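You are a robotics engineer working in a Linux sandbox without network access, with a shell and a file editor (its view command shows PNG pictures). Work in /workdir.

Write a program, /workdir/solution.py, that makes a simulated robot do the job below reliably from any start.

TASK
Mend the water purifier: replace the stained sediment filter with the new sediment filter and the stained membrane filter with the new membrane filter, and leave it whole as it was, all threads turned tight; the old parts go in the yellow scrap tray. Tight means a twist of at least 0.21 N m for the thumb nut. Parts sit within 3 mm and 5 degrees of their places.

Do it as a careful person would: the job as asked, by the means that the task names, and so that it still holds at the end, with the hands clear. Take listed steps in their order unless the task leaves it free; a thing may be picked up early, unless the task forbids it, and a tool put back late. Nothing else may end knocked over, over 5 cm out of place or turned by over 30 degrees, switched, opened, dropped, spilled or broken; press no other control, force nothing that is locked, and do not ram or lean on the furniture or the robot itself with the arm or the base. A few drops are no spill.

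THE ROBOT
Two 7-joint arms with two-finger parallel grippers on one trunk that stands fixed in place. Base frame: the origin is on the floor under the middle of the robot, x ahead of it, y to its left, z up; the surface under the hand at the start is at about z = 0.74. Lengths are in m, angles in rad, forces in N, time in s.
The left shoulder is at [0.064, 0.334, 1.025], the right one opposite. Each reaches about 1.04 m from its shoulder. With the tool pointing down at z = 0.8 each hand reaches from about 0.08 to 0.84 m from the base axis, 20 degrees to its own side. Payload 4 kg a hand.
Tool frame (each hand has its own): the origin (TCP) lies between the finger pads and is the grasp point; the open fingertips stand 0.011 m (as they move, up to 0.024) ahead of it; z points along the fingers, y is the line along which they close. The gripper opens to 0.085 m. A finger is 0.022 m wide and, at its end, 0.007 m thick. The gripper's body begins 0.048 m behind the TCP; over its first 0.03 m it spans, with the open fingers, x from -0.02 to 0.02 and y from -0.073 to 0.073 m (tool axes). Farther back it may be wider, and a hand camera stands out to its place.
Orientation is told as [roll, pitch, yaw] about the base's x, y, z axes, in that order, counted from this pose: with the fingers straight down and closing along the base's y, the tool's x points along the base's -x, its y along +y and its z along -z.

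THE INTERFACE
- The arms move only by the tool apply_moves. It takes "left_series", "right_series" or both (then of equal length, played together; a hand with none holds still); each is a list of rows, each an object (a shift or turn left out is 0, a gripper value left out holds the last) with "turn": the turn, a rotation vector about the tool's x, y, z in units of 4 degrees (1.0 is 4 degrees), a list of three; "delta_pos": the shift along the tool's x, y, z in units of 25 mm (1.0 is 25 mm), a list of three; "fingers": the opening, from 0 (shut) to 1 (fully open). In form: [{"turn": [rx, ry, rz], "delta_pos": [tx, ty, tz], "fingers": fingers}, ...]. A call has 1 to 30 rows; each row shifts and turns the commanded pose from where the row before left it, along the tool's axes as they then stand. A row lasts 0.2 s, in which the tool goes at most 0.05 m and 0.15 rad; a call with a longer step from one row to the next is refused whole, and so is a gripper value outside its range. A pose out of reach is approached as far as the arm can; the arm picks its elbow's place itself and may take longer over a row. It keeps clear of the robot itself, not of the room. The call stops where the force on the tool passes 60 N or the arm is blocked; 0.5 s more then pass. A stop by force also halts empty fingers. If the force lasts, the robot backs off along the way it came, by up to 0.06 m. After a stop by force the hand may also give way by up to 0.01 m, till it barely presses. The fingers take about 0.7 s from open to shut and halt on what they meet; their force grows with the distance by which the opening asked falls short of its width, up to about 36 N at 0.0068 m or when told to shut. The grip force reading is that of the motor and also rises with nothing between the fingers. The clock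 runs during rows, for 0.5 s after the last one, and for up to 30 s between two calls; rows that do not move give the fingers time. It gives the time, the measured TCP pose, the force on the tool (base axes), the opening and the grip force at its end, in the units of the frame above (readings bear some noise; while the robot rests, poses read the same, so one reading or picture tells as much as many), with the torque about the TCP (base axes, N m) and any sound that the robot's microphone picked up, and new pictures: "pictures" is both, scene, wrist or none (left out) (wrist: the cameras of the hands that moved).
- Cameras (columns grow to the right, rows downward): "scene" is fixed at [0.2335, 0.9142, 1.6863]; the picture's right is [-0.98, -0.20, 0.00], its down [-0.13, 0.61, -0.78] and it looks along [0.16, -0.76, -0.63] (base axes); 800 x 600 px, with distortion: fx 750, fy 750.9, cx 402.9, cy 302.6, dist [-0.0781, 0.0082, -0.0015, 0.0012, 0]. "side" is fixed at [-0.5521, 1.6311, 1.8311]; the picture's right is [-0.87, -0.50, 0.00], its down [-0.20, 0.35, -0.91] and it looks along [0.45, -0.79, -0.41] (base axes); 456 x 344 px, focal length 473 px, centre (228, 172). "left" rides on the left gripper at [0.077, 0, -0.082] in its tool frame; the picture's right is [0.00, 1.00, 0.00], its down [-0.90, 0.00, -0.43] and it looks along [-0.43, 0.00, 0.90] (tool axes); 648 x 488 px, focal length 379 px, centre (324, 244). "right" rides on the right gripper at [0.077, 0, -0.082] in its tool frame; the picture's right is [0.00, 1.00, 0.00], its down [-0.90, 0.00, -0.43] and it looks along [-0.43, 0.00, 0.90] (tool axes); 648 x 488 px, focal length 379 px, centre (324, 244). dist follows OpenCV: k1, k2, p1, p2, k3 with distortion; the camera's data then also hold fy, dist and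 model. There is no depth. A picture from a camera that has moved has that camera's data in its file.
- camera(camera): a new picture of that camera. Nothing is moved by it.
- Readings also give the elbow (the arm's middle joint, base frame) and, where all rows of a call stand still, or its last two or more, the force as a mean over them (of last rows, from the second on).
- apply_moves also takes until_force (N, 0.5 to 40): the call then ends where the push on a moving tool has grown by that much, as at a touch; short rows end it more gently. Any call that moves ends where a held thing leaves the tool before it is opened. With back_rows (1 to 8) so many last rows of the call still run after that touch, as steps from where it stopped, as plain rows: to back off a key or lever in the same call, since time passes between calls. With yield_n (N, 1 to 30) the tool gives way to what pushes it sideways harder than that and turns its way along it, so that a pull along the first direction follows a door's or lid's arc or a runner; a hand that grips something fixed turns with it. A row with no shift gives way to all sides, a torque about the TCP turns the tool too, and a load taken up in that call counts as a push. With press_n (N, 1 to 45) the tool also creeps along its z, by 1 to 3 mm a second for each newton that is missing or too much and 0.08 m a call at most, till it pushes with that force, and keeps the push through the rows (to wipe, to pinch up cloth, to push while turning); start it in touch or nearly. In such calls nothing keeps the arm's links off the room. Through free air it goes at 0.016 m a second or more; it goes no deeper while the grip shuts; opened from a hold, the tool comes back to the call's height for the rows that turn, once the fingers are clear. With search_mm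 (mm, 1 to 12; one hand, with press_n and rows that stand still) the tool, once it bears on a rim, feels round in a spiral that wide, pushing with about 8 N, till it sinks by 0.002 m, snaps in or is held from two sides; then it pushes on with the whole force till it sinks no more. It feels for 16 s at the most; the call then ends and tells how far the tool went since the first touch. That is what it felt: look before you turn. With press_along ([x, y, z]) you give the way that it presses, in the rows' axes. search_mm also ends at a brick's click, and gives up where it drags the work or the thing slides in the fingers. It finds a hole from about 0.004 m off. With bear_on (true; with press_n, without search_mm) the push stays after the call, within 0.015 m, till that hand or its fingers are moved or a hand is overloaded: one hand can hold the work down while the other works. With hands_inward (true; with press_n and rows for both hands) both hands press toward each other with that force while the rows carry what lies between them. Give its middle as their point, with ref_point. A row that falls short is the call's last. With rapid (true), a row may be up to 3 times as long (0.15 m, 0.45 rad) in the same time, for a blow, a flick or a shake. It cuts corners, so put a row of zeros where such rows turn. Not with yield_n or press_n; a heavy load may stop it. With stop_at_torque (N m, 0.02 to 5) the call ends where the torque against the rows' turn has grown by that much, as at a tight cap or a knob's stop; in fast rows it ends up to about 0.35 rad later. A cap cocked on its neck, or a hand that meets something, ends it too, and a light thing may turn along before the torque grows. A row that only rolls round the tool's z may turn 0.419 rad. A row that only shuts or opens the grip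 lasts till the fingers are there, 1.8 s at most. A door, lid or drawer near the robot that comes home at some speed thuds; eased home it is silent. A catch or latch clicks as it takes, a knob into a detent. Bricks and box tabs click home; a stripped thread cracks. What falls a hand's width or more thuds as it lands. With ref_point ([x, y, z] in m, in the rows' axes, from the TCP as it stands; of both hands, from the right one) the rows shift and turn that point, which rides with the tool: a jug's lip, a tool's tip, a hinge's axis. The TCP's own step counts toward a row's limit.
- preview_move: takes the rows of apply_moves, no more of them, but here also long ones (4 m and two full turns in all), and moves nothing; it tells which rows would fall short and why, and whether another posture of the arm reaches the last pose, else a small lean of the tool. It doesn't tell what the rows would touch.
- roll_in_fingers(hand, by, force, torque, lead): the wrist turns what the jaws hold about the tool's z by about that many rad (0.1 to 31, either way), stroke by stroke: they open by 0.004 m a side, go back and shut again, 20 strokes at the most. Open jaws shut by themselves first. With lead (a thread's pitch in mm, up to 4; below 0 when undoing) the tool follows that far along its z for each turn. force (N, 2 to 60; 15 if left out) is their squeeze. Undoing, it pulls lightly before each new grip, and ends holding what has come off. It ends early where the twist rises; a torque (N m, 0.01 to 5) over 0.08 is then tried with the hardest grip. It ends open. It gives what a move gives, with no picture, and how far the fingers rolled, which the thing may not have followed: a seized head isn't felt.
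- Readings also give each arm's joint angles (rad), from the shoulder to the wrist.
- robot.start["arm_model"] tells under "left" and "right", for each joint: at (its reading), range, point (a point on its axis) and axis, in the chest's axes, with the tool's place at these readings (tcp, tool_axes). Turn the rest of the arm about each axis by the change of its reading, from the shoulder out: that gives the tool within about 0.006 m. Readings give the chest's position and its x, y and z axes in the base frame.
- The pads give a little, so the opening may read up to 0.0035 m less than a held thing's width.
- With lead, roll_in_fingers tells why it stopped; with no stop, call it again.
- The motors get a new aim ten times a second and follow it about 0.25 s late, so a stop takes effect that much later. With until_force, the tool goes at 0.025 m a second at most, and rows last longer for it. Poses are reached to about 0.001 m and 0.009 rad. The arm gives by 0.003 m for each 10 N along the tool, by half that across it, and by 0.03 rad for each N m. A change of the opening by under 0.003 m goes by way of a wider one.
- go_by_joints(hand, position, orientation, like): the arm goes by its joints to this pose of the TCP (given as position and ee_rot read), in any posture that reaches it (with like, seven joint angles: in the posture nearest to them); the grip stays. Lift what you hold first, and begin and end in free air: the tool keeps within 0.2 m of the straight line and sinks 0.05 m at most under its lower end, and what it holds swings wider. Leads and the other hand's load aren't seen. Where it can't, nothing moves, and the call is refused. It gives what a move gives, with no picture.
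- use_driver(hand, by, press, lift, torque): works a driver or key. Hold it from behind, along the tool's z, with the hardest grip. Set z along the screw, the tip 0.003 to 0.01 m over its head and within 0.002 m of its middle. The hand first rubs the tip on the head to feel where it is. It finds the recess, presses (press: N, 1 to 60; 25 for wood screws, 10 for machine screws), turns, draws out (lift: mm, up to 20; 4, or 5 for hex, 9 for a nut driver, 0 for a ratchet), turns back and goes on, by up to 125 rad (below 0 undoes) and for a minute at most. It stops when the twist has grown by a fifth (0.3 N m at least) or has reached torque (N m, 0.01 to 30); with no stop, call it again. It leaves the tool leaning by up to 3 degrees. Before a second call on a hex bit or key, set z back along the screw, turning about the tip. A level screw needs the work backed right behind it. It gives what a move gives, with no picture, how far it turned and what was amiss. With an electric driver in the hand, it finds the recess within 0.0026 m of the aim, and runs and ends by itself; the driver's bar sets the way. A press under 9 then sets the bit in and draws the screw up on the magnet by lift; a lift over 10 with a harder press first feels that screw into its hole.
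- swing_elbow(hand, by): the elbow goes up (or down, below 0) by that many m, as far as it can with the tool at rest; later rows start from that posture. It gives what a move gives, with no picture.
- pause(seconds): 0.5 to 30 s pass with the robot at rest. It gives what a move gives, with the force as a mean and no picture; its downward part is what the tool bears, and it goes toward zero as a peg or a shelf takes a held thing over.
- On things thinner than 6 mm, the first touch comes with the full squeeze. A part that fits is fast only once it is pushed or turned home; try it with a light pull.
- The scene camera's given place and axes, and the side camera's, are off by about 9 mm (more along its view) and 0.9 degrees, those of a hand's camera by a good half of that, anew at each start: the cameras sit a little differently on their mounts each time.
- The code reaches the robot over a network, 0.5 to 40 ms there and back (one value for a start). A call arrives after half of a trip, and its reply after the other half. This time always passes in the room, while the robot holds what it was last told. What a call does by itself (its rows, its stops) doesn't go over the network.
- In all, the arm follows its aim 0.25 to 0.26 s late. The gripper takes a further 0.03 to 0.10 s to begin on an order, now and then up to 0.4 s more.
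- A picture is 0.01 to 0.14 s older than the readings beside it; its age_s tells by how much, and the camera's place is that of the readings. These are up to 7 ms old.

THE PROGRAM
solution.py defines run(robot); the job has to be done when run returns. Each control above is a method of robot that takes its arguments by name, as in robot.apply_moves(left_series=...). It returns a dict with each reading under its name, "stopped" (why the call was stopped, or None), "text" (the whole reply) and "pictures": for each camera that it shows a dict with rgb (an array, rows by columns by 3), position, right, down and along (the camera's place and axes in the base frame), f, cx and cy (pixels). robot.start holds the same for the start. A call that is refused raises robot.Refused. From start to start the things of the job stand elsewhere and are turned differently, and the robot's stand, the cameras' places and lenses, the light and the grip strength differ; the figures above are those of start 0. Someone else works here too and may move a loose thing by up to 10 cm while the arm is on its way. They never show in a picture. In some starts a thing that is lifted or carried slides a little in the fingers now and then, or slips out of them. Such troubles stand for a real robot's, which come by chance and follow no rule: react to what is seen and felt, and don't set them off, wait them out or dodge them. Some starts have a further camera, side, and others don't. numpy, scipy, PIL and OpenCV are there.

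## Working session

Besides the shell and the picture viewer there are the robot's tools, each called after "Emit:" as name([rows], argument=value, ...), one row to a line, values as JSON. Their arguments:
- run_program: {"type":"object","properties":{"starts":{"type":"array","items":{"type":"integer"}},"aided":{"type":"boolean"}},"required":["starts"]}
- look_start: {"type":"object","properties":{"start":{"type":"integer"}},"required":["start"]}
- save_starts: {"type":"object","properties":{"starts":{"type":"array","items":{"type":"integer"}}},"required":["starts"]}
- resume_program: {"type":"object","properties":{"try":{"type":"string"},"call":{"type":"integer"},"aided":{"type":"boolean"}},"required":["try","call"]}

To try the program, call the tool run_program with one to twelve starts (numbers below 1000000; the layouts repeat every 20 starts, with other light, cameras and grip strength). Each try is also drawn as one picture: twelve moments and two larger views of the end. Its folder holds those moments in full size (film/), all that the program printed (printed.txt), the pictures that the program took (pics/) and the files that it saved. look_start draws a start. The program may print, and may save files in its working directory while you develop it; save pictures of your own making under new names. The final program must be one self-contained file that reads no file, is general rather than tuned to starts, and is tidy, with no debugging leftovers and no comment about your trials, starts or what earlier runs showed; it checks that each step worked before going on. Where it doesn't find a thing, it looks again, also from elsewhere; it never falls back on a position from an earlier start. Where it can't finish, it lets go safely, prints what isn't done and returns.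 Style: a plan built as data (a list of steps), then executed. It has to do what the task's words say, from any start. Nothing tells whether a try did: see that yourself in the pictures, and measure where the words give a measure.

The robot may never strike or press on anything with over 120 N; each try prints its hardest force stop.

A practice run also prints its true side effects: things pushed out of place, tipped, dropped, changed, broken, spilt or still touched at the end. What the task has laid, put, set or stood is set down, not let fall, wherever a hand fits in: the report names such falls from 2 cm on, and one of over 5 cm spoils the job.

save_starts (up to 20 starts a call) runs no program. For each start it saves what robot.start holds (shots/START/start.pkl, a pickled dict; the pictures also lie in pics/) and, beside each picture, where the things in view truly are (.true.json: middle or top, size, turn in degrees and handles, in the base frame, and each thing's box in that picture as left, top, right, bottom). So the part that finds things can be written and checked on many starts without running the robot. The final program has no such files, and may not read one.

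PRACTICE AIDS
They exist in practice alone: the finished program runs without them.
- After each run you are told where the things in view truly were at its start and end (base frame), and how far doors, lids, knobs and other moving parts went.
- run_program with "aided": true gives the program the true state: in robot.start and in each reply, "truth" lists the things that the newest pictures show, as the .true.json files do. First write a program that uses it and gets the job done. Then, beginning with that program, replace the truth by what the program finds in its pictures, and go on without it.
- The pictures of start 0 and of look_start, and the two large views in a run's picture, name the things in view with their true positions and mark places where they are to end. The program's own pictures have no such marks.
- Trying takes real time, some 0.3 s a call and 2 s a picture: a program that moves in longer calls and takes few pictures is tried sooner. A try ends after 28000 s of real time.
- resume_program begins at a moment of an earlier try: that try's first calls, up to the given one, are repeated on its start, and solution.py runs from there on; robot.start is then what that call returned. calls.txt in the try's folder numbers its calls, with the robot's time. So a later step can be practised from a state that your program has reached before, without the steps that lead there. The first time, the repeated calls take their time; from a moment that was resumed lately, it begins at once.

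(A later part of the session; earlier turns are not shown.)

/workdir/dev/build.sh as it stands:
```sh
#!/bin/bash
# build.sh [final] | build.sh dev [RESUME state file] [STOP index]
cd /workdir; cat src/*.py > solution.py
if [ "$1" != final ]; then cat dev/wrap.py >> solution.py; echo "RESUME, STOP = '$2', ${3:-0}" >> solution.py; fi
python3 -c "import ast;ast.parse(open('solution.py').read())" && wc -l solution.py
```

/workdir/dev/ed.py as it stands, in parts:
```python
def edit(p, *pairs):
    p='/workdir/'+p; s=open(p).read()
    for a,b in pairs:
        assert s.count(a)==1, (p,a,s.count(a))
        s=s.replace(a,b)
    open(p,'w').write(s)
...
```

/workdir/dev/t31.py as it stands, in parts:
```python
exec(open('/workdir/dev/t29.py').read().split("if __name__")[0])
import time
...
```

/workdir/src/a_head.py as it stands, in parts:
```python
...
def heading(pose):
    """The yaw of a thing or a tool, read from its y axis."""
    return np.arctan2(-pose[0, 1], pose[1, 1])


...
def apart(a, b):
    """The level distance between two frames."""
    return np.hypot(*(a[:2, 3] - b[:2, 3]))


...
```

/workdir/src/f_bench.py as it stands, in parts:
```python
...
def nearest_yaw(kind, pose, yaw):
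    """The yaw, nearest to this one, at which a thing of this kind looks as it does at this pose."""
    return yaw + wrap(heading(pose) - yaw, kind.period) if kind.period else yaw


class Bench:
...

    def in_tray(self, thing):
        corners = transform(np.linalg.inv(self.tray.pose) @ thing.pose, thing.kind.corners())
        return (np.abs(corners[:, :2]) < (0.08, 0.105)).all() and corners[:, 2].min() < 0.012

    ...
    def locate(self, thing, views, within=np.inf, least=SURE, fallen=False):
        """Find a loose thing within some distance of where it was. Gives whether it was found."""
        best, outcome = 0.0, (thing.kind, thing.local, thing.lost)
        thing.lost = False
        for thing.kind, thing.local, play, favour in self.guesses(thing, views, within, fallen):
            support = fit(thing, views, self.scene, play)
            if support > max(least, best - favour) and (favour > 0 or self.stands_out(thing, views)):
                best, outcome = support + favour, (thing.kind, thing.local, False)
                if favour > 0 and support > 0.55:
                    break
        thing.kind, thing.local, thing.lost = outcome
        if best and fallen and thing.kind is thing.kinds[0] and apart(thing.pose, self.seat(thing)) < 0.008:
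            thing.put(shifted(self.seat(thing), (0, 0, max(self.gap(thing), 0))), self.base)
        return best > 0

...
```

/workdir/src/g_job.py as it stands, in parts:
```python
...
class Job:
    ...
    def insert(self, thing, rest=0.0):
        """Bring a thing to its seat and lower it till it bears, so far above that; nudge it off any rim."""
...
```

```bash
cd /workdir; cat src/g_job*
```

```text
# ---------------------------------------------------------------- the job

SURVEY = [(0.34, -0.26, 1.22, -0.6), (0.58, -0.28, 1.12, -0.6), (0.56, -0.05, 1.12, 0.0),
          (0.32, -0.03, 1.22, 0.0), (0.32, 0.12, 1.15, 0.0)]
SEARCH = SURVEY + [(0.48, 0.1, 1.1, -0.8), (0.48, 0.1, 1.1, -2.8), (0.45, -0.25, 1.15, -2.0), (0.45, -0.25, 1.15, -3.8)]
PITCH = 0.00125 / (2 * np.pi)   # a nut's rise for each radian
THREAD = 0.0078                 # a loose nut rests this far above its seat
SLACK = 0.009                   # a part may have slid this far in the fingers
WIGGLES = (0.0008, 0.0016, 0.0024, 0.0032, 0.0016, 0.004, 0.0016)


class Job:
    """The steps of the job. Each checks its own result, and can be begun again after a Trouble."""

    def __init__(self, robot):
        self.arms = [Arm(robot, 'right'), Arm(robot, 'left')]
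        self.bench = Bench()

    # ---- looking

    def use(self, arm):
        """Get the other arm out of the way, and this one's camera calibrated."""
        for other in self.arms:
            if other is not arm:
                other.travel(other.rest)
        if not arm.calibrated and not self.bench.base.lost:
            self.calibrate(arm, [], FIXED)

    def views_around(self, arm, place, z, back=0.0):
        """Views of a place from three sides, with the tool so far back from it."""
        views, table = [], self.bench.table
        for turn in (0.9, 2.5, 4.1):
            yaw = arm.easy_yaw(place, turn)
            x, y = place - turned(np.array([back, 0]), yaw)
            y = max(y, table.wall + 0.16) if table else y
            arm.travel(arm.drawn_in(tool_down(x, y, max(z, arm.carrying_height()), yaw)))
            views.append(arm.look())
        return views

    def calibrate(self, arm, views, play):
        """Fit the camera's place on the hand to views of the purifier from all around."""
        base = self.bench.base
        views += self.views_around(arm, transform(base.pose, np.array([-0.1 * (arm.name == 'left'), 0, 0]))[:2], 1.07)
        if fit(base, views, self.bench.scene, play, calibrate=True, reaches=(20, 12, 6, 3, 2)) < SURE:
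            arm.mount = frame()
            base.lose()
            raise Trouble('the purifier does not look as it should')
        arm.calibrated = True

    def survey(self):
        """Find the things, and where the table is free."""
        arm, bench = self.arms[0], self.bench
        self.use(arm)
        views = []
        for viewpoint in SURVEY:
            arm.travel(tool_down(*viewpoint))
            views.append(arm.look())
        parts = [thing for thing in bench.things.values() if thing.holder is bench.base]
        bench.base.put(candidates(BASE, parts, views, [], TABLE, around(frame(), np.inf))[0])
        bench.base.lost = False
        self.calibrate(arm, views, ON_TABLE)
        for thing in bench.things.values():
            if thing.lost:
                bench.locate(thing, views)
        bench.table = Table(views, bench.scene)

    def find(self, thing):
        """Find a lost thing, however it lies: around where it was, or else where a look from afar suggests."""
        arm, seen_before = self.arms[0], thing.pose[2, 3] > 0
        if seen_before and self.look_around(thing):
            return
        for viewpoint in SEARCH:
            self.use(arm)
            arm.travel(tool_down(*viewpoint))
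            if self.bench.locate(thing, [arm.look()], fallen=thing.kind.hold) and self.look_around(thing):
                return
        raise Trouble(f'the {thing.name} is nowhere to be seen')

    def look_around(self, thing):
        """Look from three sides at where a thing may be; again if it is off their middle. Gives whether it is there."""
        for _ in range(2):
            thing.lose()
            last = thing.pose
            arm = max(self.arms, key=lambda arm: min(arm.ceiling(last[:2, 3]), 1.0))
            self.use(arm)
            views = self.views_around(arm, last[:2, 3], 1.04, back=0.07)
            if not self.bench.locate(thing, views, 0.2, fallen=thing.kind.hold) or apart(thing.pose, last) < 0.07:
                break
        return not thing.lost

    def sight(self, arm, thing=None, earlier=None):
        """Look whether all is where it was, and fix a thing's place, also by an earlier view. Gives the view."""
        view, target = arm.look(), thing and (thing.holder or thing)
        for moved in self.bench.review(view, target):
            raise Trouble(f'the {moved.name} is not where it was')
        if earlier:
            latest = target.local
            fit(target, [earlier, view], self.bench.scene, reaches=(7, 3, 2))
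            if apart(target.local, latest) > 0.004:
                target.local = latest
        return view

    # ---- handling

    def arm_for(self, thing, *poses):
        """The arm that can lift a thing at all of these poses; the right one where both can with ease."""
        def margin(arm):
            return min(0.03, *(arm.headroom(thing, pose[:2, 3]) for pose in poses))
        arm = max(self.arms, key=margin)
        return arm if margin(arm) >= 0 else None

    def arm_at(self, thing, pose):
        arm = self.arm_for(thing, pose)
        if arm is None:
            raise Trouble(f'no arm can lift the {thing.name} at {pose[:2, 3].round(2)}')
        return arm

    def lower(self, arm, goal):
        """Go down to a pose, feeling for anything in the way."""
        if arm.move(goal, step=0.005, until_force=5):
            self.bench.snags.append(arm.pose)
            raise Trouble(f'the {arm.name} hand met something on its way down')

    def grasp(self, arm, thing, hold, goal=None):
        """Shut the fingers on a thing, after a look from high up and another from close by."""
        bench, fitted = self.bench, thing.holder is self.bench.base
        turns = np.array((0, np.pi) if fitted and thing.kind is not NUT else hold.turns)
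        heights = height_map([] if fitted else bench.besides(thing))
        score = bench.ease(arm, hold, heights, thing.pose[2, 3], thing.pose[None, :2, 3], heading(thing.pose) + turns)
        if thing.kind is thing.kinds[0] and thing.kind.period and goal is not None:
            score[:, 0] -= 0.002 * arm.strain(goal[:2, 3], heading(goal) + turns)

        def tool(rise=0.0):
            pose = thing.pose @ level(0, 0, 0, turns[score.argmax()]) @ hold.tool
            return arm.under_ceiling(pose, pose[2, 3] + rise)

        self.use(arm)
        arm.come_over(tool(), CLEAR + thing.hang)
        arm.hold = hold
        arm.grip(hold.opening)
        view = self.sight(arm, thing)
        self.lower(arm, plumb(tool(0.045 if thing.kind is thing.kinds[0] else 0.1)))
        self.sight(arm, thing, view)
        self.lower(arm, tool(0.045))
        self.lower(arm, tool())
        self.shut(arm, thing)

    def shut(self, arm, thing):
        arm.grip(0)
        if abs(arm.opening - arm.hold.width) > 0.004:
            self.bench.snags.append(arm.pose)
            arm.grip(arm.hold.opening)
            thing.lose()
            raise Trouble(f'the fingers did not get hold of the {thing.name}')

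    def lift(self, arm, thing):
        """Take up the thing that is between the shut fingers."""
        seen, before = np.linalg.inv(arm.pose) @ thing.pose, (thing.holder, thing.local)
        flipped = thing.kind.period > 0 and (seen @ arm.hold.tool)[1, 1] < 0
        thing.holder, thing.local = arm, np.linalg.inv(level(0, 0, 0, np.pi * flipped) @ arm.hold.tool)
        thing.local[[0, 2], 3] = seen[[0, 2], 3]
        arm.held = thing
        if arm.feel(min(0.03, arm.ceiling(arm.aim[:2, 3]) - arm.aim[2, 3]), force=12, step=0.005):
            arm.held, (thing.holder, thing.local) = None, before
            arm.grip(arm.hold.opening)
            raise Trouble(f'the {thing.name} is stuck')
        arm.rise(arm.carrying_height())

    def pick_up(self, arm, thing, hold, goal=None):
        self.grasp(arm, thing, hold, goal)
        self.lift(arm, thing)
        if hold.topple is not None:
            thing.turn_up(hold.topple)

    def fetch(self, thing, goal=None):
        """Get a thing, upright, into a hand that can bring it to the goal; if need be by way of the table."""
        for _ in range(12):
            arm = thing.holder
            if arm not in self.arms:
                arm = goal is not None and self.arm_for(thing, thing.pose, goal) or self.arm_at(thing, thing.pose)
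                self.pick_up(arm, thing, thing.kind.hold, goal)
            elif arm.hold is not thing.kinds[0].hold:
                self.set_down(thing, self.bench.free_spot(thing, [arm]))
                if arm.hold.topple is None:
                    self.pick_up(arm, thing, thing.kind.slant)
                else:
                    self.find(thing)
            elif goal is not None and arm.headroom(thing, goal[:2, 3]) < 0:
                self.set_down(thing, self.bench.free_spot(thing, [arm, self.arm_at(thing, goal)]))
            else:
                return arm
        raise Trouble(f'the {thing.name} does not stand up')

    def let_go(self, arm, thing):
        """Open the fingers and leave; a slanted hand makes room for its lower finger, and backs out."""
        arm.held, hold = None, arm.hold
        if hold.topple is not None:
            arm.move(shifted(arm.aim, (0, 0, abs(arm.aim[2, 1]) * (hold.opening - hold.width) / 2)))
        arm.grip(hold.opening)
        if hold.topple is not None:
            arm.move(arm.aim @ frame((0, 0, -0.04)), step=0.003)
        arm.rise(CLEAR + thing.hang)

    def set_down(self, thing, spot, holder=None):
        """Set the held thing down at a spot on the table or in the tray, and see that it rests there."""
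        arm, bench = thing.holder, self.bench
        tool = spot @ np.linalg.inv(thing.local)
        arm.come_over(tool, arm.carrying_height())
        self.sight(arm, holder)
        arm.move(at_height(tool, arm.aim[2, 3]))
        self.lower(arm, shifted(tool, (0, 0, 0.04)))
        if not arm.feel(-0.09, force=3, step=0.003):
            raise Trouble(f'the {thing.name} found nothing to stand on')
        early = (thing.pose - spot)[2, 3]
        thing.put(level(*thing.pose[:2, 3], spot[2, 3], heading(thing.pose)), arm)
        if early > 0.016:
            bench.snags.append(arm.pose)
            raise Trouble(f'the {thing.name} met something on its way down')
        thing.put(thing.pose, holder)
        self.let_go(arm, thing)
        if fit(thing, [arm.look()], bench.scene) < SURE:
            thing.lose()
            raise Trouble(f'the {thing.name} is not where it was set down')

    def start_over(self, thing, why):
        """Set the held thing down, to be looked at and gripped anew."""
        self.set_down(thing, self.bench.free_spot(thing, [thing.holder]))
        thing.lose()
        raise Trouble(f'the {thing.name} {why}')

    def insert(self, thing, rest=0.0):
        """Bring a thing to its seat and lower it till it bears, so far above that; nudge it off any rim."""
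        bench = self.bench
        arm = self.fetch(thing, bench.seat(thing))
        place, yaw, turn = bench.seat(thing)[:2, 3], heading(bench.base.pose), 0.0
        if thing.kind is NUT:
            turn = arm.easy_yaw(place) - yaw
        elif not thing.kind.period:
            turn = min((0, np.pi), key=lambda flip: arm.strain(place, yaw + flip))

        def goal(rise):
            return bench.seat(thing) @ level(0, 0, rest + rise, turn) @ np.linalg.inv(thing.local)

        aside = goal(0)[:3, 1] * np.sign(goal(0)[:2, 1] @ (arm.chain.shoulder[:2] - place))
        arm.come_over(shifted(goal(0), 0.06 * aside), arm.carrying_height())
        view = self.sight(arm, bench.base)
        arm.come_over(goal(0), arm.carrying_height())
        if thing.kind is not PLATE:
            self.lower(arm, arm.under_ceiling(goal(0), goal(0.04)[2, 3]))
            self.sight(arm, bench.base, view)
        arm.move(arm.under_ceiling(goal(0), goal(0.018 if thing.kind is NUT else 0.038)[2, 3]))
        nearly_in = 0
        for radius in WIGGLES:
            if not arm.feel(goal(-0.008)[2, 3] - arm.aim[2, 3], force=2, step=0.0012):
                break
            short = (arm.pose - goal(0))[2, 3]
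            nearly_in += short < SLACK and thing.kind is not NUT
            if short < 0.0025 or nearly_in > 2 or thing.kind is NUT and self.on_stud(arm):
                return arm
            arm.wiggle(0.0008 * nearly_in or radius)
        self.start_over(thing, 'does not go into its place')

    def check_seated(self, arm, thing):
        """Touch the top of a part with the shut fingers, to tell that it sits in its place."""
        touch = tool_down(*thing.pose[:2, 3], thing.pose[2, 3] + thing.kind.top + FINGERTIP, heading(arm.aim))
        arm.grip(0)
        for z in (arm.aim[2, 3], touch[2, 3] + 0.02):
            arm.move(arm.under_ceiling(touch, z))
        touched = arm.feel(touch[2, 3] - 0.004 - arm.aim[2, 3], force=3, step=0.0015)
        proud = (arm.pose - touch)[2, 3]
        arm.rise(CLEAR + thing.hang)
        if not touched:
            thing.lose()
        elif proud > 0.002:
            thing.local = shifted(thing.local, (0, 0, proud))
        else:
            return
        raise Trouble(f'the {thing.name} does not sit in its place')

    # ---- turning nuts

    def hold_nut(self, nut):
        arm = self.arm_at(nut, nut.pose)
        self.grasp(arm, nut, NUT.hold)
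        return arm

    def regrip(self, arm, nut, way, least=0.8):
        """Take a new hold on a nut if little room is left for a stroke one way. Gives how long that can be."""
        wall = self.bench.table.wall
        if arm.spin_room(way, wall) < least:
            arm.grip(NUT.hold.opening)
            arm.spin(-way * arm.spin_room(-way, wall), (nut.pose @ NUT.hold.tool - arm.aim)[2, 3])
            if arm.spin_room(way, wall) < least:
                self.grasp(arm, nut, NUT.hold)      # comes anew, with the elbow away from the wall
            else:
                self.shut(arm, nut)
        return arm.spin_room(way, wall)

    def stroke(self, arm, nut, angle, **options):
        """Turn a nut along its thread. Gives whether the guard on the torque ended that."""
        yaw = heading(arm.aim) + angle / 2
        stopped = arm.spin(angle, PITCH * angle, **options)
        nut.local = shifted(nut.local, (0, 0, PITCH * (angle / 2 + wrap(heading(arm.aim) - yaw))))
        return stopped

    def run_down(self, arm, nut, gap):
        """Turn a nut down till it is so far above its seat. Gives whether it got stiff before that."""
        while (angle := (self.bench.gap(nut) - gap) / PITCH) > 0.3:
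            if self.stroke(arm, nut, -min(self.regrip(arm, nut, -1), angle),
                           step=0.4 if self.bench.gap(nut) > 0.0015 else 0.2, stop_at_torque=0.12):
                return True
        return False

    def wrench(self, arm, nut, torque):
        """Turn a nut in small steps. Gives whether the twist reached the torque, or all that the fingers can give."""
        twists, least = [0.0] * 3, 1.0
        for _ in range(int(self.regrip(arm, nut, -1, least=1.6) / 0.08)):
            self.stroke(arm, nut, -0.08, step=0.05)
            twists.append(arm.moment[2])
            means, least = np.convolve(twists, np.ones(3) / 3, 'valid'), min(least, arm.opening)
            slipping = means.max() > 0.7 * torque and twists[-1] < means.max() / 2 and arm.opening > least + 0.001
            if means[-1] >= torque or slipping:
                return True
        return False

    def on_stud(self, arm):
        """Whether the held nut is hemmed in from both sides."""
        start, blocked = arm.aim, []
        for side in (1, -1):
            blocked.append(arm.move(start @ frame((0, 0.003 * side, 0)), step=0.001, until_force=4))
            arm.move(start)
        return all(blocked)

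    def on_thread(self, arm, nut):
        """Whether a light pull shows the held nut to be on its thread. If not, it stays lifted."""
        start = arm.aim
        held = arm.feel(0.005, force=3.5, step=0.001)
        if held:
            arm.move(start)
        else:
            nut.local = shifted(nut.local, (0, 0, 0.005))
        return held

    # ---- the steps

    def unscrew(self, nut):
        if nut.holder is not self.bench.base:
            return
        arm, limit = self.hold_nut(nut), self.bench.gap(nut) + 1.5 * THREAD
        while self.bench.gap(nut) < limit:
            self.stroke(arm, nut, self.regrip(arm, nut, 1))
            if self.bench.gap(nut) > 0.7 * THREAD and not self.on_thread(arm, nut):
                return self.lift(arm, nut)
        raise Trouble(f'the {nut.name} does not come off')

    def lay_aside(self, thing):
        if thing.holder is None and thing.kind is thing.kinds[0] and thing.pose[2, 3] < TABLE + 0.002:
            return
        arm, plate = self.fetch(thing), self.bench.things['clamp plate']
        taken = []
        if plate.holder is self.bench.base:
            taken = [Thing('room for the plate', [PLATE], None, self.bench.free_spot(plate, self.arms[:1]))]
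        self.set_down(thing, self.bench.free_spot(thing, [arm], taken))

    def scrap(self, thing):
        tray = self.bench.tray
        if not self.bench.in_tray(thing) or thing.holder in self.arms:
            arm = self.fetch(thing, tray.pose)
            self.set_down(thing, self.bench.scrap_spot(thing, arm), tray)

    def put_in(self, thing):
        bench = self.bench
        if thing.holder is bench.base:
            self.lay_aside(thing)
        arm = self.insert(thing)
        arm.feel(-0.012, force=8, step=0.0015)
        thing.put(bench.seat(thing), bench.base)
        self.let_go(arm, thing)
        self.check_seated(arm, thing)

    def screw_on(self, nut):
        """Start a nut on its stud, and run it down till it is nearly home."""
        bench = self.bench
        if nut.holder is bench.base:
            arm = self.hold_nut(nut)
        else:
            arm = self.insert(nut, THREAD)
            arm.feel(-0.006, force=2, step=0.001)
            arm.held = None
            nut.put(shifted(bench.seat(nut), (0, 0, THREAD)), bench.base)
        for gap in (THREAD - 0.003, 0.001):
            self.run_down(arm, nut, gap)
            if not self.on_thread(arm, nut):
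                self.lift(arm, nut)
                self.start_over(nut, 'did not take the thread')
        self.let_go(arm, nut)

    def tighten(self, nut, torque=None):
        """Turn a nut down till it bears on the plate, and then on to a torque."""
        arm, tight = self.hold_nut(nut), False
        while not tight and self.run_down(arm, nut, -0.004):
            tight = torque is None or self.wrench(arm, nut, torque)
        nut.local = self.bench.seats[nut.name]
        self.let_go(arm, nut)
        if not tight:
            raise Trouble(f'the {nut.name} does not get tight')

    def withdraw(self):
        """Set down whatever is held, and get the hands clear."""
        for arm in self.arms:
            if arm.held:
                self.set_down(arm.held, self.bench.free_spot(arm.held, [arm]))
            arm.travel(arm.rest)

    # ---- running them

    def back_off(self):
        """Bring both hands up into free air."""
        for arm in self.arms:
            if not arm.held and arm.hold and arm.opening < arm.hold.opening - 0.004:
                arm.grip(arm.hold.opening)
            arm.rise(arm.carrying_height())

    def attempt(self, step, arguments):
        """Do a step, starting it again after a Trouble. Gives whether it got done."""
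        arguments = [self.bench.things.get(argument, argument) for argument in arguments]
        for _ in range(10):
            try:
                self.back_off()
                for thing in self.bench.things.values():
                    if thing.lost and step not in (Job.survey, Job.withdraw):
                        self.find(thing)
                step(self, *arguments)
                return True
            except Trouble as trouble:
                print(f'{step.__name__}: {trouble}')
        return False


PLAN = [
    (Job.survey,),
    (Job.lay_aside, 'first pipe'),
    (Job.lay_aside, 'second pipe'),
    (Job.unscrew, 'first nut'),
    (Job.lay_aside, 'first nut'),
    (Job.unscrew, 'second nut'),
    (Job.lay_aside, 'second nut'),
    (Job.lay_aside, 'clamp plate'),
    (Job.scrap, 'stained sediment filter'),
    (Job.put_in, 'new sediment filter'),
    (Job.scrap, 'stained membrane filter'),
    (Job.put_in, 'new membrane filter'),
    (Job.put_in, 'clamp plate'),
    (Job.screw_on, 'second nut'),
    (Job.screw_on, 'first nut'),
    (Job.tighten, 'first nut'),
    (Job.tighten, 'second nut', 0.45),
    (Job.tighten, 'first nut', 0.45),
    (Job.put_in, 'second pipe'),
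    (Job.put_in, 'first pipe'),
    (Job.withdraw,),
]


def run(robot):
    job = Job(robot)
    for index, (step, *arguments) in enumerate(PLAN):
        if not job.attempt(step, arguments):
            job.attempt(Job.withdraw, [])
            print('Not done:', '; '.join(' '.join(map(str, [step.__name__, *rest])) for step, *rest in PLAN[index:]))
            return
    print('The purifier is mended.')
```

```bash
cd /workdir; cat dev/wrap.py dev/x5.py dev/x6.py dev/l.sh dev/ed.py; ls runs
```

```text
# ================= practice wrapper (not part of the final program)
import builtins as _b, pickle as _pk, os as _os, time as _time, traceback as _tb
np.set_printoptions(suppress=True, linewidth=250, precision=1)
_S = dict(t=0.0, n=0, truth=None, cpu=0.0)
def log(*a):
    with open('log.txt', 'a') as f: _b.print('%4d %6.1f' % (_S['n'], _S['t']), *a, file=f)
def print(*a):
    log('PRINT', *a); _b.print('%.0f' % _S['t'], *a)
    if 'nowhere' in a[0] and QUIT: raise _Quit()
class _Quit(Exception): pass
QUIT = True
class _Robot:
    def __init__(s, robot): s._r = robot; s.start = robot.start; s.Refused = robot.Refused
    def __getattr__(s, name):
        if name.startswith('_'): raise AttributeError(name)
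        def f(**k):
            _S['n'] += 1
            try: r = getattr(s._r, name)(**k)
            except s.Refused as e:
                log('REFUSED', name, k, e); raise
            _S['t'] = r.get('t', _S['t'])
            if name == 'camera': _S['truth'] = r.get('truth'); return r
            if name == 'pause': return r
            a = k.get('hand') or ('left' if 'left_series' in k else 'right')
            rows = k.get(a + '_series', [])
            what = 'joints' if not rows else 'grip' if 'fingers' in rows[0] else 'rows%d' % len(rows)
            ex = [l[:110] for l in r['text'].split('\n') if not l.startswith(('left_', 'right_', 'chest', 't:', 'hardest', 'stops so far', 'truth')) and 'joints allow' not in l]
            ex = ['FORCE' if 'changed by as much' in l else 'TORQUE' if 'torque grew' in l else l for l in ex]
            log('  ', a[0], what, *[f'{x}={k[x]}' for x in k if x in ('until_force', 'stop_at_torque', 'press_n')], np.array(r[a + '_position']) * 1000, 'rot', r[a + '_ee_rot'], 'F', r[a + '_wrist_force'], 'M', r[a + '_moment'], 'w', r[a + '_gripper_width'], 'elb', np.round(np.array(r[a + '_elbow']) * 100).astype(int), *ex)
            return r
        return f
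def _true(thing):
    if not _S['truth']: return ''
    name = {'purifier': 'purifier base', 'scrap tray': 'scrap'}.get(thing.name, thing.name.replace('new ', ''))
    name = 'thumb nut' if 'nut' in name else 'link pipe' if 'pipe' in name else name
    c = thing.middle
    xs = [x for x in _S['truth'] if x['name'] == name]
    if not xs: return 'true -'
    x = min(xs, key=lambda x: np.linalg.norm(np.array(x.get('centre', x.get('top'))) - c))
    dy = np.degrees(wrap(heading(thing.pose) - np.radians(x['yaw']), np.pi)) if thing.kind.period else 0
    return f"err {(c - x.get('centre', x.get('top'))) * 1000} {dy:.1f} tilt {x.get('tilt')}"
_fit = fit
def fit(thing, views, scene, *a, **k):
    p = thing.pose; s = _fit(thing, views, scene, *a, **k)
    log('  fit', thing.name + "'" * thing.kinds.index(thing.kind), 'sup %.2f' % s, 'moved', (thing.pose - p)[:3, 3] * 1000, 'at', thing.pose[:3, 3] * 1000, '%.1f' % np.degrees(heading(thing.pose)), _true(thing))
    return s
_look = Arm.look
def _dump(job):
    return {t.name: (t.holder.name if t.holder else None, t.local, t.lost, t.kinds.index(t.kind)) for t in job.bench.things.values()}
def _lookw(self):
    v = _look(self); job = _S['job']
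    with open('views.pkl', 'ab') as f:
        _pk.dump(dict(n=_S['n'], arm=self.name, tool=self.pose, opening=self.opening, mount=self.mount, things=_dump(job), truth=_S['truth']), f)
    log('LOOK', self.name, ('held %s %s' % (self.held.name, _true(self.held))) if self.held else '')
    return v
Arm.look = _lookw
_attempt = Job.attempt
def _attemptw(self, step, arguments):
    _S['index'] += 1
    with open('state%02d.pkl' % _S['index'], 'wb') as f:
        _pk.dump(dict(index=_S['index'], n=_S['n'], t=_S['t'], start={k: _S['start'][k] for k in ('arm_model', 'chest position')}, things=_dump(self), table=self.bench.table and {k: v for k, v in vars(self.bench.table).items()},
                      arms=[dict(mount=a.mount, calibrated=a.calibrated, aim=a.aim, held=a.held and a.held.name) for a in self.arms]), f)
    log('STEP', _S['index'], step.__name__, *arguments, 'cpu %.0f' % _time.process_time())
    return _attempt(self, step, arguments)
Job.attempt = _attemptw
_init = Job.__init__
def _initw(self, robot):
    _init(self, robot); _S['job'] = self; st = _S.get('state')
    if st:
        holders = {**self.bench.things, **{a.name: a for a in self.arms}}
        for name, (h, local, lost, *k) in st['things'].items():
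            t = self.bench.things[name]; t.holder, t.local, t.lost, t.kind = holders.get(h), local, lost, t.kinds[k[0] if k else 0]
        self.bench.table = Table.__new__(Table); vars(self.bench.table).update(st['table']); tb = self.bench.table
        if 'top' not in vars(tb): tb.top = (XS[:, None] > XS[np.flatnonzero(tb.bare.any(1))[0] - 3]) & (YS > tb.wall)
        for a, d in zip(self.arms, st['arms']):
            vars(a).update(d); a.held = self.bench.things.get(d['held']); a.hold = a.held and a.held.kind.hold
Job.__init__ = _initw
_run = run
def run(robot):
    global PLAN
    robot = _Robot(robot); _S['index'] = -1; plan = PLAN
    if robot.start['t'] > 1:
        st = _S['state'] = _pk.load(open(RESUME, 'rb')); robot.start = {**robot.start, **st['start']}
        _S.update(index=st['index'] - 1, n=st['n'], t=st['t']); PLAN = PLAN[st['index']:]
    if STOP: PLAN = PLAN[:STOP - _S['index'] - 1]
    _S['start'] = robot.start
    try: _run(robot)
    except _Quit: pass
    except Exception:
        log(_tb.format_exc()); raise
    finally: PLAN = plan
    log('END cpu %.0f' % _time.process_time())
_done = set()
def drop(self, thing, key, height, tilt):
    """tilt: about the tool's axes, with the sign that takes the wrist toward y = -0.1"""
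    if key in _done: return self.lay_aside(thing)
    arm = self.fetch(thing); kind = thing.kind
    big = Thing(thing.name, [replace(kind, solids=[Solid('white', 0, 0.1, 0.07 if 'filter' in thing.name else 0.05)])])
    try: spot = self.bench.free_spot(big, [arm])
    except Trouble: spot = self.bench.free_spot(thing, [arm])
    tool = spot @ np.linalg.inv(thing.local); arm.come_over(tool, arm.carrying_height())
    opts = [arm.aim @ frame(turn=s * np.array(tilt)) for s in (1, -1)]
    arm.move(min(opts, key=lambda p: arm.lean_strain(p[None, :2, 3], p[:2, 2])[0] + abs(p[1, 3] - 0.31 * p[1, 2] + 0.1)))
    arm.move(at_height(arm.aim, min(arm.aim[2, 3], TABLE + thing.hang + height)))
    _done.add(key); arm.held = None; thing.lose(); arm.grip(0.085)
    raise Trouble('dropped on purpose')
PLAN = [(Job.survey,), (drop, 'new sediment filter', 1, 0.02, (0, 0.4, 0)), (drop, 'first pipe', 2, 0.08, (0.8, 0, 0)),
        (Job.unscrew, 'first nut'), (drop, 'first nut', 3, 0.15, (0, 0.7, 0)), (Job.withdraw,)]
#!/bin/bash
# l.sh rundir : tidy log
sed 's/head pan, tilt: \[[^]]*\]//; s/ elb \[[^]]*\]//; s/  */ /g; s/; the commanded pose is now the measured one//' /workdir/runs/$1/log.txt
def edit(p, *pairs):
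    p='/workdir/'+p; s=open(p).read()
    for a,b in pairs:
        assert s.count(a)==1, (p,a,s.count(a))
        s=s.replace(a,b)
    open(p,'w').write(s)
def between(p,a,b,new):
    p='/workdir/'+p; s=open(p).read(); i=s.index(a); j=s.index(b,i); open(p,'w').write(s[:i]+new+s[j:])
002_start0
003_start0
004_start0
005_start0
006_start0
007_start0
008_start0
009_start12
010_start0
011_start0
012_start0
012_start1
012_start2
012_start3
012_start4
012_start5
012_start6
012_start7
012_start8
012_start9
013_start10
013_start11
013_start12
013_start13
013_start14
013_start15
013_start16
013_start17
013_start18
013_start19
014_start0
014_start3
014_start6
015_start0
016_start0
017_start0
018_start20
019_start3
020_start3
021_start6
022_start21
022_start22
022_start24
022_start25
022_start27
022_start28
022_start29
022_start30
022_start31
022_start32
022_start33
022_start37
023_start25
023_start27
024_start22
024_start28
024_start33
025_start22
025_start28
025_start33
026_start1
026_start10
026_start14
026_start15
026_start16
026_start19
026_start4
026_start7
```

```bash
cd /workdir; cat > /tmp/e.py <<'EOF'
import sys; sys.path.insert(0,'/workdir/dev')
from ed import *
edit('src/f_bench.py',
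("""        if best and fallen and thing.kind is thing.kinds[0] and apart(thing.pose, self.seat(thing)) < 0.008:
""","""        if best and fallen and self.over_seat(thing):
"""),
("""    def in_tray(self, thing):
""","""    def over_seat(self, thing):
        \"\"\"Whether a part stands upright in its seat, or on top of it.\"\"\"
        seat = self.seat(thing)
        askew = nearest_yaw(thing.kind, thing.pose, heading(seat)) - heading(seat)
        return thing.kind is thing.kinds[0] and apart(thing.pose, seat) < 0.008 and abs(askew) < 0.15

    def in_tray(self, thing):
"""))
EOF
python3 /tmp/e.py; dev/build.sh dev
```

```text
1630 solution.py
```

Emit:
run_program(starts=[43,46,54,55,56,58,59,60], aided=true)

```text
start 43: the program ran to its end; ended at 1393 s after 760 calls; force stops 0; side effects: none; picture: runs/027_start43/film.png
truly, at the start (base frame, m): purifier base middle [0.463, -0.129, 0.829], turned -131.0 degrees; sediment filter middle [0.258, -0.034, 0.816], turned 173.0 degrees; carbon filter middle [0.488, -0.101, 0.846], turned -131.0 degrees; membrane filter middle [0.304, 0.128, 0.816], turned -134.0 degrees; polishing filter middle [0.389, -0.216, 0.846], turned -131.0 degrees; clamp plate middle [0.463, -0.129, 0.912], turned -131.0 degrees; link pipe middle [0.513, -0.072, 0.923], turned -131.0 degrees; link pipe middle [0.414, -0.187, 0.923], turned -131.0 degrees; thumb nut middle [0.568, -0.008, 0.914], turned -131.0 degrees; thumb nut middle [0.359, -0.251, 0.914], turned -131.0 degrees; stained sediment filter middle [0.538, -0.043, 0.846], turned -131.0 degrees; stained membrane filter middle [0.439, -0.158, 0.846], turned -131.0 degrees; scrap top [0.467, -0.42, 0.744], turned -95.0 degrees; purifier leaflet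 middle [0.765, -0.083, 0.873], turned -94.0 degrees; black can cover middle [0.5, 0.255, 0.762], turned -90.0 degrees; yellow scrap tray middle [0.467, -0.42, 0.762], turned -95.0 degrees
truly, at the end (base frame, m): purifier base middle [0.464, -0.129, 0.829], turned -131.0 degrees; sediment filter middle [0.539, -0.043, 0.846], turned 121.0 degrees; carbon filter middle [0.489, -0.101, 0.846], turned -131.0 degrees; membrane filter middle [0.44, -0.158, 0.846], turned 156.0 degrees; polishing filter middle [0.39, -0.216, 0.846], turned -131.0 degrees; clamp plate middle [0.464, -0.129, 0.912], turned -131.0 degrees; link pipe middle [0.513, -0.071, 0.923], turned -131.0 degrees; link pipe middle [0.415, -0.187, 0.923], turned -131.0 degrees; thumb nut middle [0.568, -0.008, 0.914], turned -103.0 degrees; thumb nut middle [0.359, -0.251, 0.914], turned 173.0 degrees; stained sediment filter middle [0.515, -0.426, 0.82], turned -123.0 degrees; stained membrane filter middle [0.419, -0.417, 0.82], turned -135.0 degrees; scrap top [0.467, -0.42, 0.744], turned -95.0 degrees; orange gas can middle [0.36, 0.375, 0.805], turned -90.0 degrees; pot support middle [0.283, 0.485, 0.764], turned 0.0 degrees; green battery middle [0.305, 0.31, 0.765], turned -90.0 degrees
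1393 The purifier is mended.

start 46: the program ran to its end; ended at 1337 s after 731 calls; force stops 0; side effects: none; picture: runs/027_start46/film.png
truly, at the start (base frame, m): purifier base middle [0.57, -0.176, 0.829], turned -58.0 degrees; sediment filter middle [0.365, -0.027, 0.816], turned -127.0 degrees; carbon filter middle [0.549, -0.144, 0.846], turned -58.0 degrees; membrane filter middle [0.599, 0.056, 0.816], turned -176.0 degrees; polishing filter middle [0.63, -0.272, 0.846], turned -58.0 degrees; clamp plate middle [0.57, -0.176, 0.912], turned -58.0 degrees; link pipe middle [0.529, -0.112, 0.923], turned -58.0 degrees; link pipe middle [0.61, -0.24, 0.923], turned -58.0 degrees; thumb nut middle [0.484, -0.041, 0.914], turned -58.0 degrees; thumb nut middle [0.655, -0.311, 0.914], turned -58.0 degrees; stained sediment filter middle [0.509, -0.08, 0.846], turned -58.0 degrees; stained membrane filter middle [0.59, -0.208, 0.846], turned -58.0 degrees; scrap top [0.535, -0.459, 0.744], turned -96.0 degrees; yellow scrap tray middle [0.535, -0.459, 0.762], turned -96.0 degrees; yellow spark button middle [0.38, 0.195, 0.753], turned -90.0 degrees; blue lock grip middle [0.475, 0.19, 0.752], turned -90.0 degrees
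truly, at the end (base frame, m): purifier base middle [0.569, -0.176, 0.829], turned -58.0 degrees; sediment filter middle [0.508, -0.08, 0.846], turned -140.0 degrees; carbon filter middle [0.549, -0.144, 0.846], turned -58.0 degrees; membrane filter middle [0.59, -0.209, 0.846], turned 171.0 degrees; polishing filter middle [0.63, -0.273, 0.846], turned -58.0 degrees; clamp plate middle [0.569, -0.176, 0.912], turned -58.0 degrees; link pipe middle [0.442, -0.231, 0.755], turned -90.0 degrees; link pipe middle [0.685, 0.001, 0.755], turned -30.0 degrees; thumb nut middle [0.484, -0.041, 0.914], turned -19.0 degrees; thumb nut middle [0.655, -0.311, 0.914], turned 11.0 degrees; stained sediment filter middle [0.488, -0.454, 0.82], turned -120.0 degrees; stained membrane filter middle [0.583, -0.464, 0.82], turned -45.0 degrees; scrap top [0.535, -0.459, 0.744], turned -96.0 degrees; orange gas can middle [0.46, 0.325, 0.805], turned -90.0 degrees; pot support middle [0.383, 0.435, 0.764], turned 0.0 degrees; pot support middle [0.383, 0.485, 0.764], turned 0.0 degrees
1326 put_in: the second pipe is not where it was
1331 put_in: no arm can lift the second pipe at [0.7 0. ]
1331 put_in: no arm can lift the second pipe at [0.7 0. ]
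1331 put_in: no arm can lift the second pipe at [0.7 0. ]
1331 put_in: no arm can lift the second pipe at [0.7 0. ]
1331 put_in: no arm can lift the second pipe at [0.7 0. ]
1331 put_in: no arm can lift the second pipe at [0.7 0. ]
1331 put_in: no arm can lift the second pipe at [0.7 0. ]
1331 put_in: no arm can lift the second pipe at [0.7 0. ]
1331 put_in: no arm can lift the second pipe at [0.7 0. ]
1337 Not done: put_in second pipe; put_in first pipe; withdraw

start 54: the program ran to its end; ended at 1375 s after 780 calls; force stops 0; side effects: none; picture: runs/027_start54/film.png
truly, at the start (base frame, m): purifier base middle [0.444, -0.081, 0.829], turned -47.0 degrees; sediment filter middle [0.321, 0.194, 0.816], turned 6.0 degrees; carbon filter middle [0.418, -0.053, 0.846], turned -47.0 degrees; membrane filter middle [0.433, 0.149, 0.816], turned -111.0 degrees; polishing filter middle [0.522, -0.164, 0.846], turned -47.0 degrees; clamp plate middle [0.444, -0.081, 0.912], turned -47.0 degrees; link pipe middle [0.392, -0.025, 0.923], turned -47.0 degrees; link pipe middle [0.496, -0.136, 0.923], turned -47.0 degrees; thumb nut middle [0.334, 0.036, 0.914], turned -47.0 degrees; thumb nut middle [0.553, -0.197, 0.914], turned -47.0 degrees; stained sediment filter middle [0.366, 0.003, 0.846], turned -47.0 degrees; stained membrane filter middle [0.47, -0.108, 0.846], turned -47.0 degrees; scrap top [0.425, -0.369, 0.744], turned -107.0 degrees; yellow scrap tray middle [0.425, -0.369, 0.762], turned -107.0 degrees
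truly, at the end (base frame, m): purifier base middle [0.444, -0.081, 0.829], turned -47.0 degrees; sediment filter middle [0.366, 0.003, 0.846], turned 4.0 degrees; carbon filter middle [0.418, -0.053, 0.846], turned -47.0 degrees; membrane filter middle [0.47, -0.109, 0.846], turned 8.0 degrees; polishing filter middle [0.522, -0.164, 0.846], turned -47.0 degrees; clamp plate middle [0.443, -0.08, 0.912], turned -47.0 degrees; link pipe middle [0.392, -0.025, 0.923], turned -47.0 degrees; link pipe middle [0.496, -0.137, 0.923], turned -47.0 degrees; thumb nut middle [0.335, 0.036, 0.914], turned -8.0 degrees; thumb nut middle [0.553, -0.198, 0.914], turned 5.0 degrees; stained sediment filter middle [0.471, -0.384, 0.82], turned 60.0 degrees; stained membrane filter middle [0.379, -0.355, 0.82], turned -150.0 degrees; orange gas can middle [0.41, 0.425, 0.805], turned -90.0 degrees; green battery middle [0.355, 0.36, 0.765], turned -90.0 degrees; pot support middle [0.333, 0.535, 0.764], turned 0.0 degrees; gas knob middle [0.315, 0.425, 0.749], turned -20.0 degrees
1375 The purifier is mended.

start 55: the program ran to its end; ended at 1370 s after 784 calls; force stops 0; side effects: none; picture: runs/027_start55/film.png
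truly, at the start (base frame, m): purifier base middle [0.513, -0.141, 0.829], turned -99.0 degrees; sediment filter middle [0.396, 0.141, 0.816], turned -132.0 degrees; carbon filter middle [0.519, -0.104, 0.846], turned -99.0 degrees; membrane filter middle [0.528, 0.112, 0.816], turned 20.0 degrees; polishing filter middle [0.496, -0.254, 0.846], turned -99.0 degrees; clamp plate middle [0.513, -0.141, 0.912], turned -99.0 degrees; link pipe middle [0.524, -0.066, 0.923], turned -99.0 degrees; link pipe middle [0.502, -0.217, 0.923], turned -99.0 degrees; thumb nut middle [0.537, 0.017, 0.914], turned -99.0 degrees; thumb nut middle [0.489, -0.3, 0.914], turned -99.0 degrees; stained sediment filter middle [0.53, -0.029, 0.846], turned -99.0 degrees; stained membrane filter middle [0.507, -0.179, 0.846], turned -99.0 degrees; scrap top [0.375, -0.441, 0.744], turned -94.0 degrees; blue lock grip middle [0.425, 0.24, 0.752], turned -90.0 degrees; black can cover middle [0.55, 0.255, 0.762], turned -90.0 degrees; yellow spark button middle [0.33, 0.245, 0.753], turned -90.0 degrees
truly, at the end (base frame, m): purifier base middle [0.513, -0.141, 0.829], turned -99.0 degrees; sediment filter middle [0.53, -0.029, 0.846], turned 160.0 degrees; carbon filter middle [0.518, -0.104, 0.846], turned -99.0 degrees; membrane filter middle [0.507, -0.179, 0.846], turned -33.0 degrees; polishing filter middle [0.495, -0.254, 0.846], turned -99.0 degrees; clamp plate middle [0.512, -0.141, 0.912], turned -99.0 degrees; link pipe middle [0.524, -0.066, 0.923], turned -99.0 degrees; link pipe middle [0.501, -0.217, 0.923], turned -99.0 degrees; thumb nut middle [0.537, 0.017, 0.914], turned -16.0 degrees; thumb nut middle [0.488, -0.299, 0.914], turned -77.0 degrees; stained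 sediment filter middle [0.326, -0.439, 0.82], turned -135.0 degrees; stained membrane filter middle [0.423, -0.444, 0.82], turned -60.0 degrees; scrap top [0.375, -0.441, 0.744], turned -94.0 degrees; orange gas can middle [0.41, 0.375, 0.805], turned -90.0 degrees; pot support middle [0.333, 0.485, 0.764], turned 0.0 degrees; pot support middle [0.333, 0.535, 0.764], turned 0.0 degrees
1370 The purifier is mended.

start 56: the program ran to its end; ended at 816 s after 407 calls; force stops 0; side effects: none; picture: runs/027_start56/film.png
truly, at the start (base frame, m): purifier base middle [0.436, -0.045, 0.829], turned -44.0 degrees; sediment filter middle [0.577, 0.187, 0.816], turned 174.0 degrees; carbon filter middle [0.408, -0.018, 0.846], turned -44.0 degrees; membrane filter middle [0.469, 0.19, 0.816], turned 70.0 degrees; polishing filter middle [0.518, -0.124, 0.846], turned -44.0 degrees; clamp plate middle [0.436, -0.045, 0.912], turned -44.0 degrees; link pipe middle [0.381, 0.008, 0.923], turned -44.0 degrees; link pipe middle [0.49, -0.097, 0.923], turned -44.0 degrees; thumb nut middle [0.32, 0.066, 0.914], turned -44.0 degrees; thumb nut middle [0.551, -0.155, 0.914], turned -44.0 degrees; stained sediment filter middle [0.353, 0.034, 0.846], turned -44.0 degrees; stained membrane filter middle [0.463, -0.071, 0.846], turned -44.0 degrees; scrap top [0.544, -0.331, 0.744], turned -111.0 degrees; yellow scrap tray middle [0.544, -0.331, 0.762], turned -111.0 degrees; yellow spark button middle [0.33, 0.295, 0.753], turned -90.0 degrees; blue lock grip middle [0.425, 0.29, 0.752], turned -90.0 degrees
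truly, at the end (base frame, m): purifier base middle [0.436, -0.045, 0.829], turned -44.0 degrees; sediment filter middle [0.354, 0.034, 0.846], turned -140.0 degrees; carbon filter middle [0.408, -0.018, 0.846], turned -44.0 degrees; membrane filter middle [0.463, -0.071, 0.846], turned 132.0 degrees; polishing filter middle [0.518, -0.124, 0.846], turned -44.0 degrees; clamp plate middle [0.334, -0.277, 0.757], turned -90.0 degrees; link pipe middle [0.578, 0.011, 0.755], turned -75.0 degrees; link pipe middle [0.352, 0.19, 0.755], turned -30.0 degrees; thumb nut middle [0.495, 0.056, 0.749], turned -112.0 degrees; thumb nut middle [0.405, -0.187, 0.749], turned 87.0 degrees; stained sediment filter middle [0.5, -0.314, 0.82], turned -75.0 degrees; stained membrane filter middle [0.589, -0.348, 0.82], turned -45.0 degrees; scrap top [0.544, -0.331, 0.744], turned -111.0 degrees; orange gas can middle [0.41, 0.425, 0.805], turned -90.0 degrees; green battery middle [0.355, 0.36, 0.765], turned -90.0 degrees; yellow spark button middle [0.33, 0.295, 0.753], turned -90.0 degrees
564 scrap: the clamp plate is not where it was
807 put_in: no arm can lift the clamp plate at [ 0.3 -0.3]
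807 put_in: no arm can lift the clamp plate at [ 0.3 -0.3]
807 put_in: no arm can lift the clamp plate at [ 0.3 -0.3]
807 put_in: no arm can lift the clamp plate at [ 0.3 -0.3]
807 put_in: no arm can lift the clamp plate at [ 0.3 -0.3]
807 put_in: no arm can lift the clamp plate at [ 0.3 -0.3]
807 put_in: no arm can lift the clamp plate at [ 0.3 -0.3]
807 put_in: no arm can lift the clamp plate at [ 0.3 -0.3]
807 put_in: no arm can lift the clamp plate at [ 0.3 -0.3]
807 put_in: no arm can lift the clamp plate at [ 0.3 -0.3]
816 Not done: put_in clamp plate; screw_on second nut; screw_on first nut; tighten first nut; tighten second nut 0.45; tighten first nut 0.45; put_in second pipe; put_in first pipe; withdraw

start 58: the program ran to its end; ended at 1462 s after 797 calls; force stops 0; side effects: none; picture: runs/027_start58/film.png
truly, at the start (base frame, m): purifier base middle [0.414, -0.114, 0.829], turned -80.0 degrees; sediment filter middle [0.611, -0.123, 0.816], turned -162.0 degrees; carbon filter middle [0.407, -0.076, 0.846], turned -80.0 degrees; membrane filter middle [0.421, 0.128, 0.816], turned -57.0 degrees; polishing filter middle [0.434, -0.226, 0.846], turned -80.0 degrees; clamp plate middle [0.414, -0.114, 0.912], turned -80.0 degrees; link pipe middle [0.401, -0.039, 0.923], turned -80.0 degrees; link pipe middle [0.428, -0.188, 0.923], turned -80.0 degrees; thumb nut middle [0.386, 0.044, 0.914], turned -80.0 degrees; thumb nut middle [0.442, -0.271, 0.914], turned -80.0 degrees; stained sediment filter middle [0.394, -0.001, 0.846], turned -80.0 degrees; stained membrane filter middle [0.421, -0.151, 0.846], turned -80.0 degrees; scrap top [0.521, -0.436, 0.744], turned -87.0 degrees; black can cover middle [0.6, 0.255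, 0.762], turned -90.0 degrees; blue lock grip middle [0.475, 0.24, 0.752], turned -90.0 degrees; yellow spark button middle [0.38, 0.245, 0.753], turned -90.0 degrees
truly, at the end (base frame, m): purifier base middle [0.413, -0.114, 0.829], turned -80.0 degrees; sediment filter middle [0.394, -0.002, 0.846], turned -152.0 degrees; carbon filter middle [0.406, -0.077, 0.846], turned -80.0 degrees; membrane filter middle [0.42, -0.152, 0.846], turned -77.0 degrees; polishing filter middle [0.432, -0.226, 0.846], turned -80.0 degrees; clamp plate middle [0.413, -0.114, 0.912], turned -80.0 degrees; link pipe middle [0.4, -0.039, 0.923], turned -81.0 degrees; link pipe middle [0.426, -0.189, 0.923], turned -80.0 degrees; thumb nut middle [0.385, 0.044, 0.914], turned -50.0 degrees; thumb nut middle [0.44, -0.272, 0.914], turned -111.0 degrees; stained sediment filter middle [0.569, -0.434, 0.82], turned -120.0 degrees; stained membrane filter middle [0.474, -0.437, 0.82], turned -135.0 degrees; scrap top [0.521, -0.436, 0.744], turned -87.0 degrees; orange gas can middle [0.46, 0.375, 0.805], turned -90.0 degrees; pot support middle [0.383, 0.485, 0.764], turned 0.0 degrees; pot support middle [0.383, 0.535, 0.764], turned 0.0 degrees
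815 put_in: the clamp plate does not sit in its place
1462 The purifier is mended.

start 59: the program ran to its end; ended at 1383 s after 765 calls; force stops 0; side effects: none; picture: runs/027_start59/film.png
truly, at the start (base frame, m): purifier base middle [0.512, -0.04, 0.829], turned -101.0 degrees; sediment filter middle [0.327, 0.017, 0.816], turned 142.0 degrees; carbon filter middle [0.519, -0.003, 0.846], turned -101.0 degrees; membrane filter middle [0.351, 0.204, 0.816], turned 43.0 degrees; polishing filter middle [0.49, -0.152, 0.846], turned -101.0 degrees; clamp plate middle [0.512, -0.04, 0.912], turned -101.0 degrees; link pipe middle [0.526, 0.034, 0.923], turned -101.0 degrees; link pipe middle [0.497, -0.115, 0.923], turned -101.0 degrees; thumb nut middle [0.542, 0.117, 0.914], turned -101.0 degrees; thumb nut middle [0.481, -0.197, 0.914], turned -101.0 degrees; stained sediment filter middle [0.534, 0.072, 0.846], turned -101.0 degrees; stained membrane filter middle [0.505, -0.078, 0.846], turned -101.0 degrees; scrap top [0.479, -0.363, 0.744], turned -110.0 degrees; yellow spark button middle [0.33, 0.295, 0.753], turned -90.0 degrees; blue lock grip middle [0.425, 0.29, 0.752], turned -90.0 degrees
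truly, at the end (base frame, m): purifier base middle [0.511, -0.04, 0.829], turned -101.0 degrees; sediment filter middle [0.533, 0.071, 0.846], turned 115.0 degrees; carbon filter middle [0.518, -0.003, 0.846], turned -101.0 degrees; membrane filter middle [0.503, -0.078, 0.846], turned -13.0 degrees; polishing filter middle [0.489, -0.152, 0.846], turned -101.0 degrees; clamp plate middle [0.51, -0.04, 0.912], turned -101.0 degrees; link pipe middle [0.526, 0.034, 0.923], turned -101.0 degrees; link pipe middle [0.496, -0.115, 0.923], turned -101.0 degrees; thumb nut middle [0.542, 0.117, 0.914], turned 119.0 degrees; thumb nut middle [0.48, -0.197, 0.914], turned -137.0 degrees; stained sediment filter middle [0.434, -0.347, 0.82], turned -135.0 degrees; stained membrane filter middle [0.522, -0.38, 0.82], turned -60.0 degrees; orange gas can middle [0.41, 0.425, 0.805], turned -90.0 degrees; green battery middle [0.355, 0.36, 0.765], turned -90.0 degrees; pot support middle [0.333, 0.535, 0.764], turned 0.0 degrees; gas knob middle [0.315, 0.425, 0.749], turned -20.0 degrees
1383 The purifier is mended.

start 60: the program ran to its end; ended at 1648 s after 917 calls; force stops 0; side effects: none; picture: runs/027_start60/film.png
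truly, at the start (base frame, m): purifier base middle [0.449, -0.055, 0.829], turned -128.0 degrees; sediment filter middle [0.43, 0.192, 0.816], turned -139.0 degrees; carbon filter middle [0.473, -0.025, 0.846], turned -128.0 degrees; membrane filter middle [0.532, 0.203, 0.816], turned -15.0 degrees; polishing filter middle [0.379, -0.144, 0.846], turned -128.0 degrees; clamp plate middle [0.449, -0.055, 0.912], turned -128.0 degrees; link pipe middle [0.496, 0.005, 0.923], turned -128.0 degrees; link pipe middle [0.402, -0.114, 0.923], turned -128.0 degrees; thumb nut middle [0.548, 0.071, 0.914], turned -128.0 degrees; thumb nut middle [0.351, -0.18, 0.914], turned -128.0 degrees; stained sediment filter middle [0.52, 0.035, 0.846], turned -128.0 degrees; stained membrane filter middle [0.426, -0.084, 0.846], turned -128.0 degrees; scrap top [0.482, -0.359, 0.744], turned -97.0 degrees; yellow scrap tray middle [0.482, -0.359, 0.762], turned -97.0 degrees
truly, at the end (base frame, m): purifier base middle [0.45, -0.055, 0.829], turned -128.0 degrees; sediment filter middle [0.521, 0.035, 0.846], turned -177.0 degrees; carbon filter middle [0.473, -0.025, 0.846], turned -128.0 degrees; membrane filter middle [0.427, -0.085, 0.846], turned -52.0 degrees; polishing filter middle [0.38, -0.144, 0.846], turned -128.0 degrees; clamp plate middle [0.45, -0.054, 0.912], turned -128.0 degrees; link pipe middle [0.497, 0.005, 0.923], turned -128.0 degrees; link pipe middle [0.403, -0.114, 0.923], turned -128.0 degrees; thumb nut middle [0.548, 0.071, 0.914], turned 12.0 degrees; thumb nut middle [0.351, -0.181, 0.914], turned -103.0 degrees; stained sediment filter middle [0.435, -0.354, 0.82], turned -105.0 degrees; stained membrane filter middle [0.53, -0.365, 0.82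], turned -135.0 degrees; orange gas can middle [0.41, 0.425, 0.805], turned -90.0 degrees; green battery middle [0.355, 0.36, 0.765], turned -90.0 degrees; pot support middle [0.333, 0.535, 0.764], turned 0.0 degrees; gas knob middle [0.315, 0.425, 0.749], turned -20.0 degrees
1533 put_in: the first pipe does not go into its place
1648 The purifier is mended.
```

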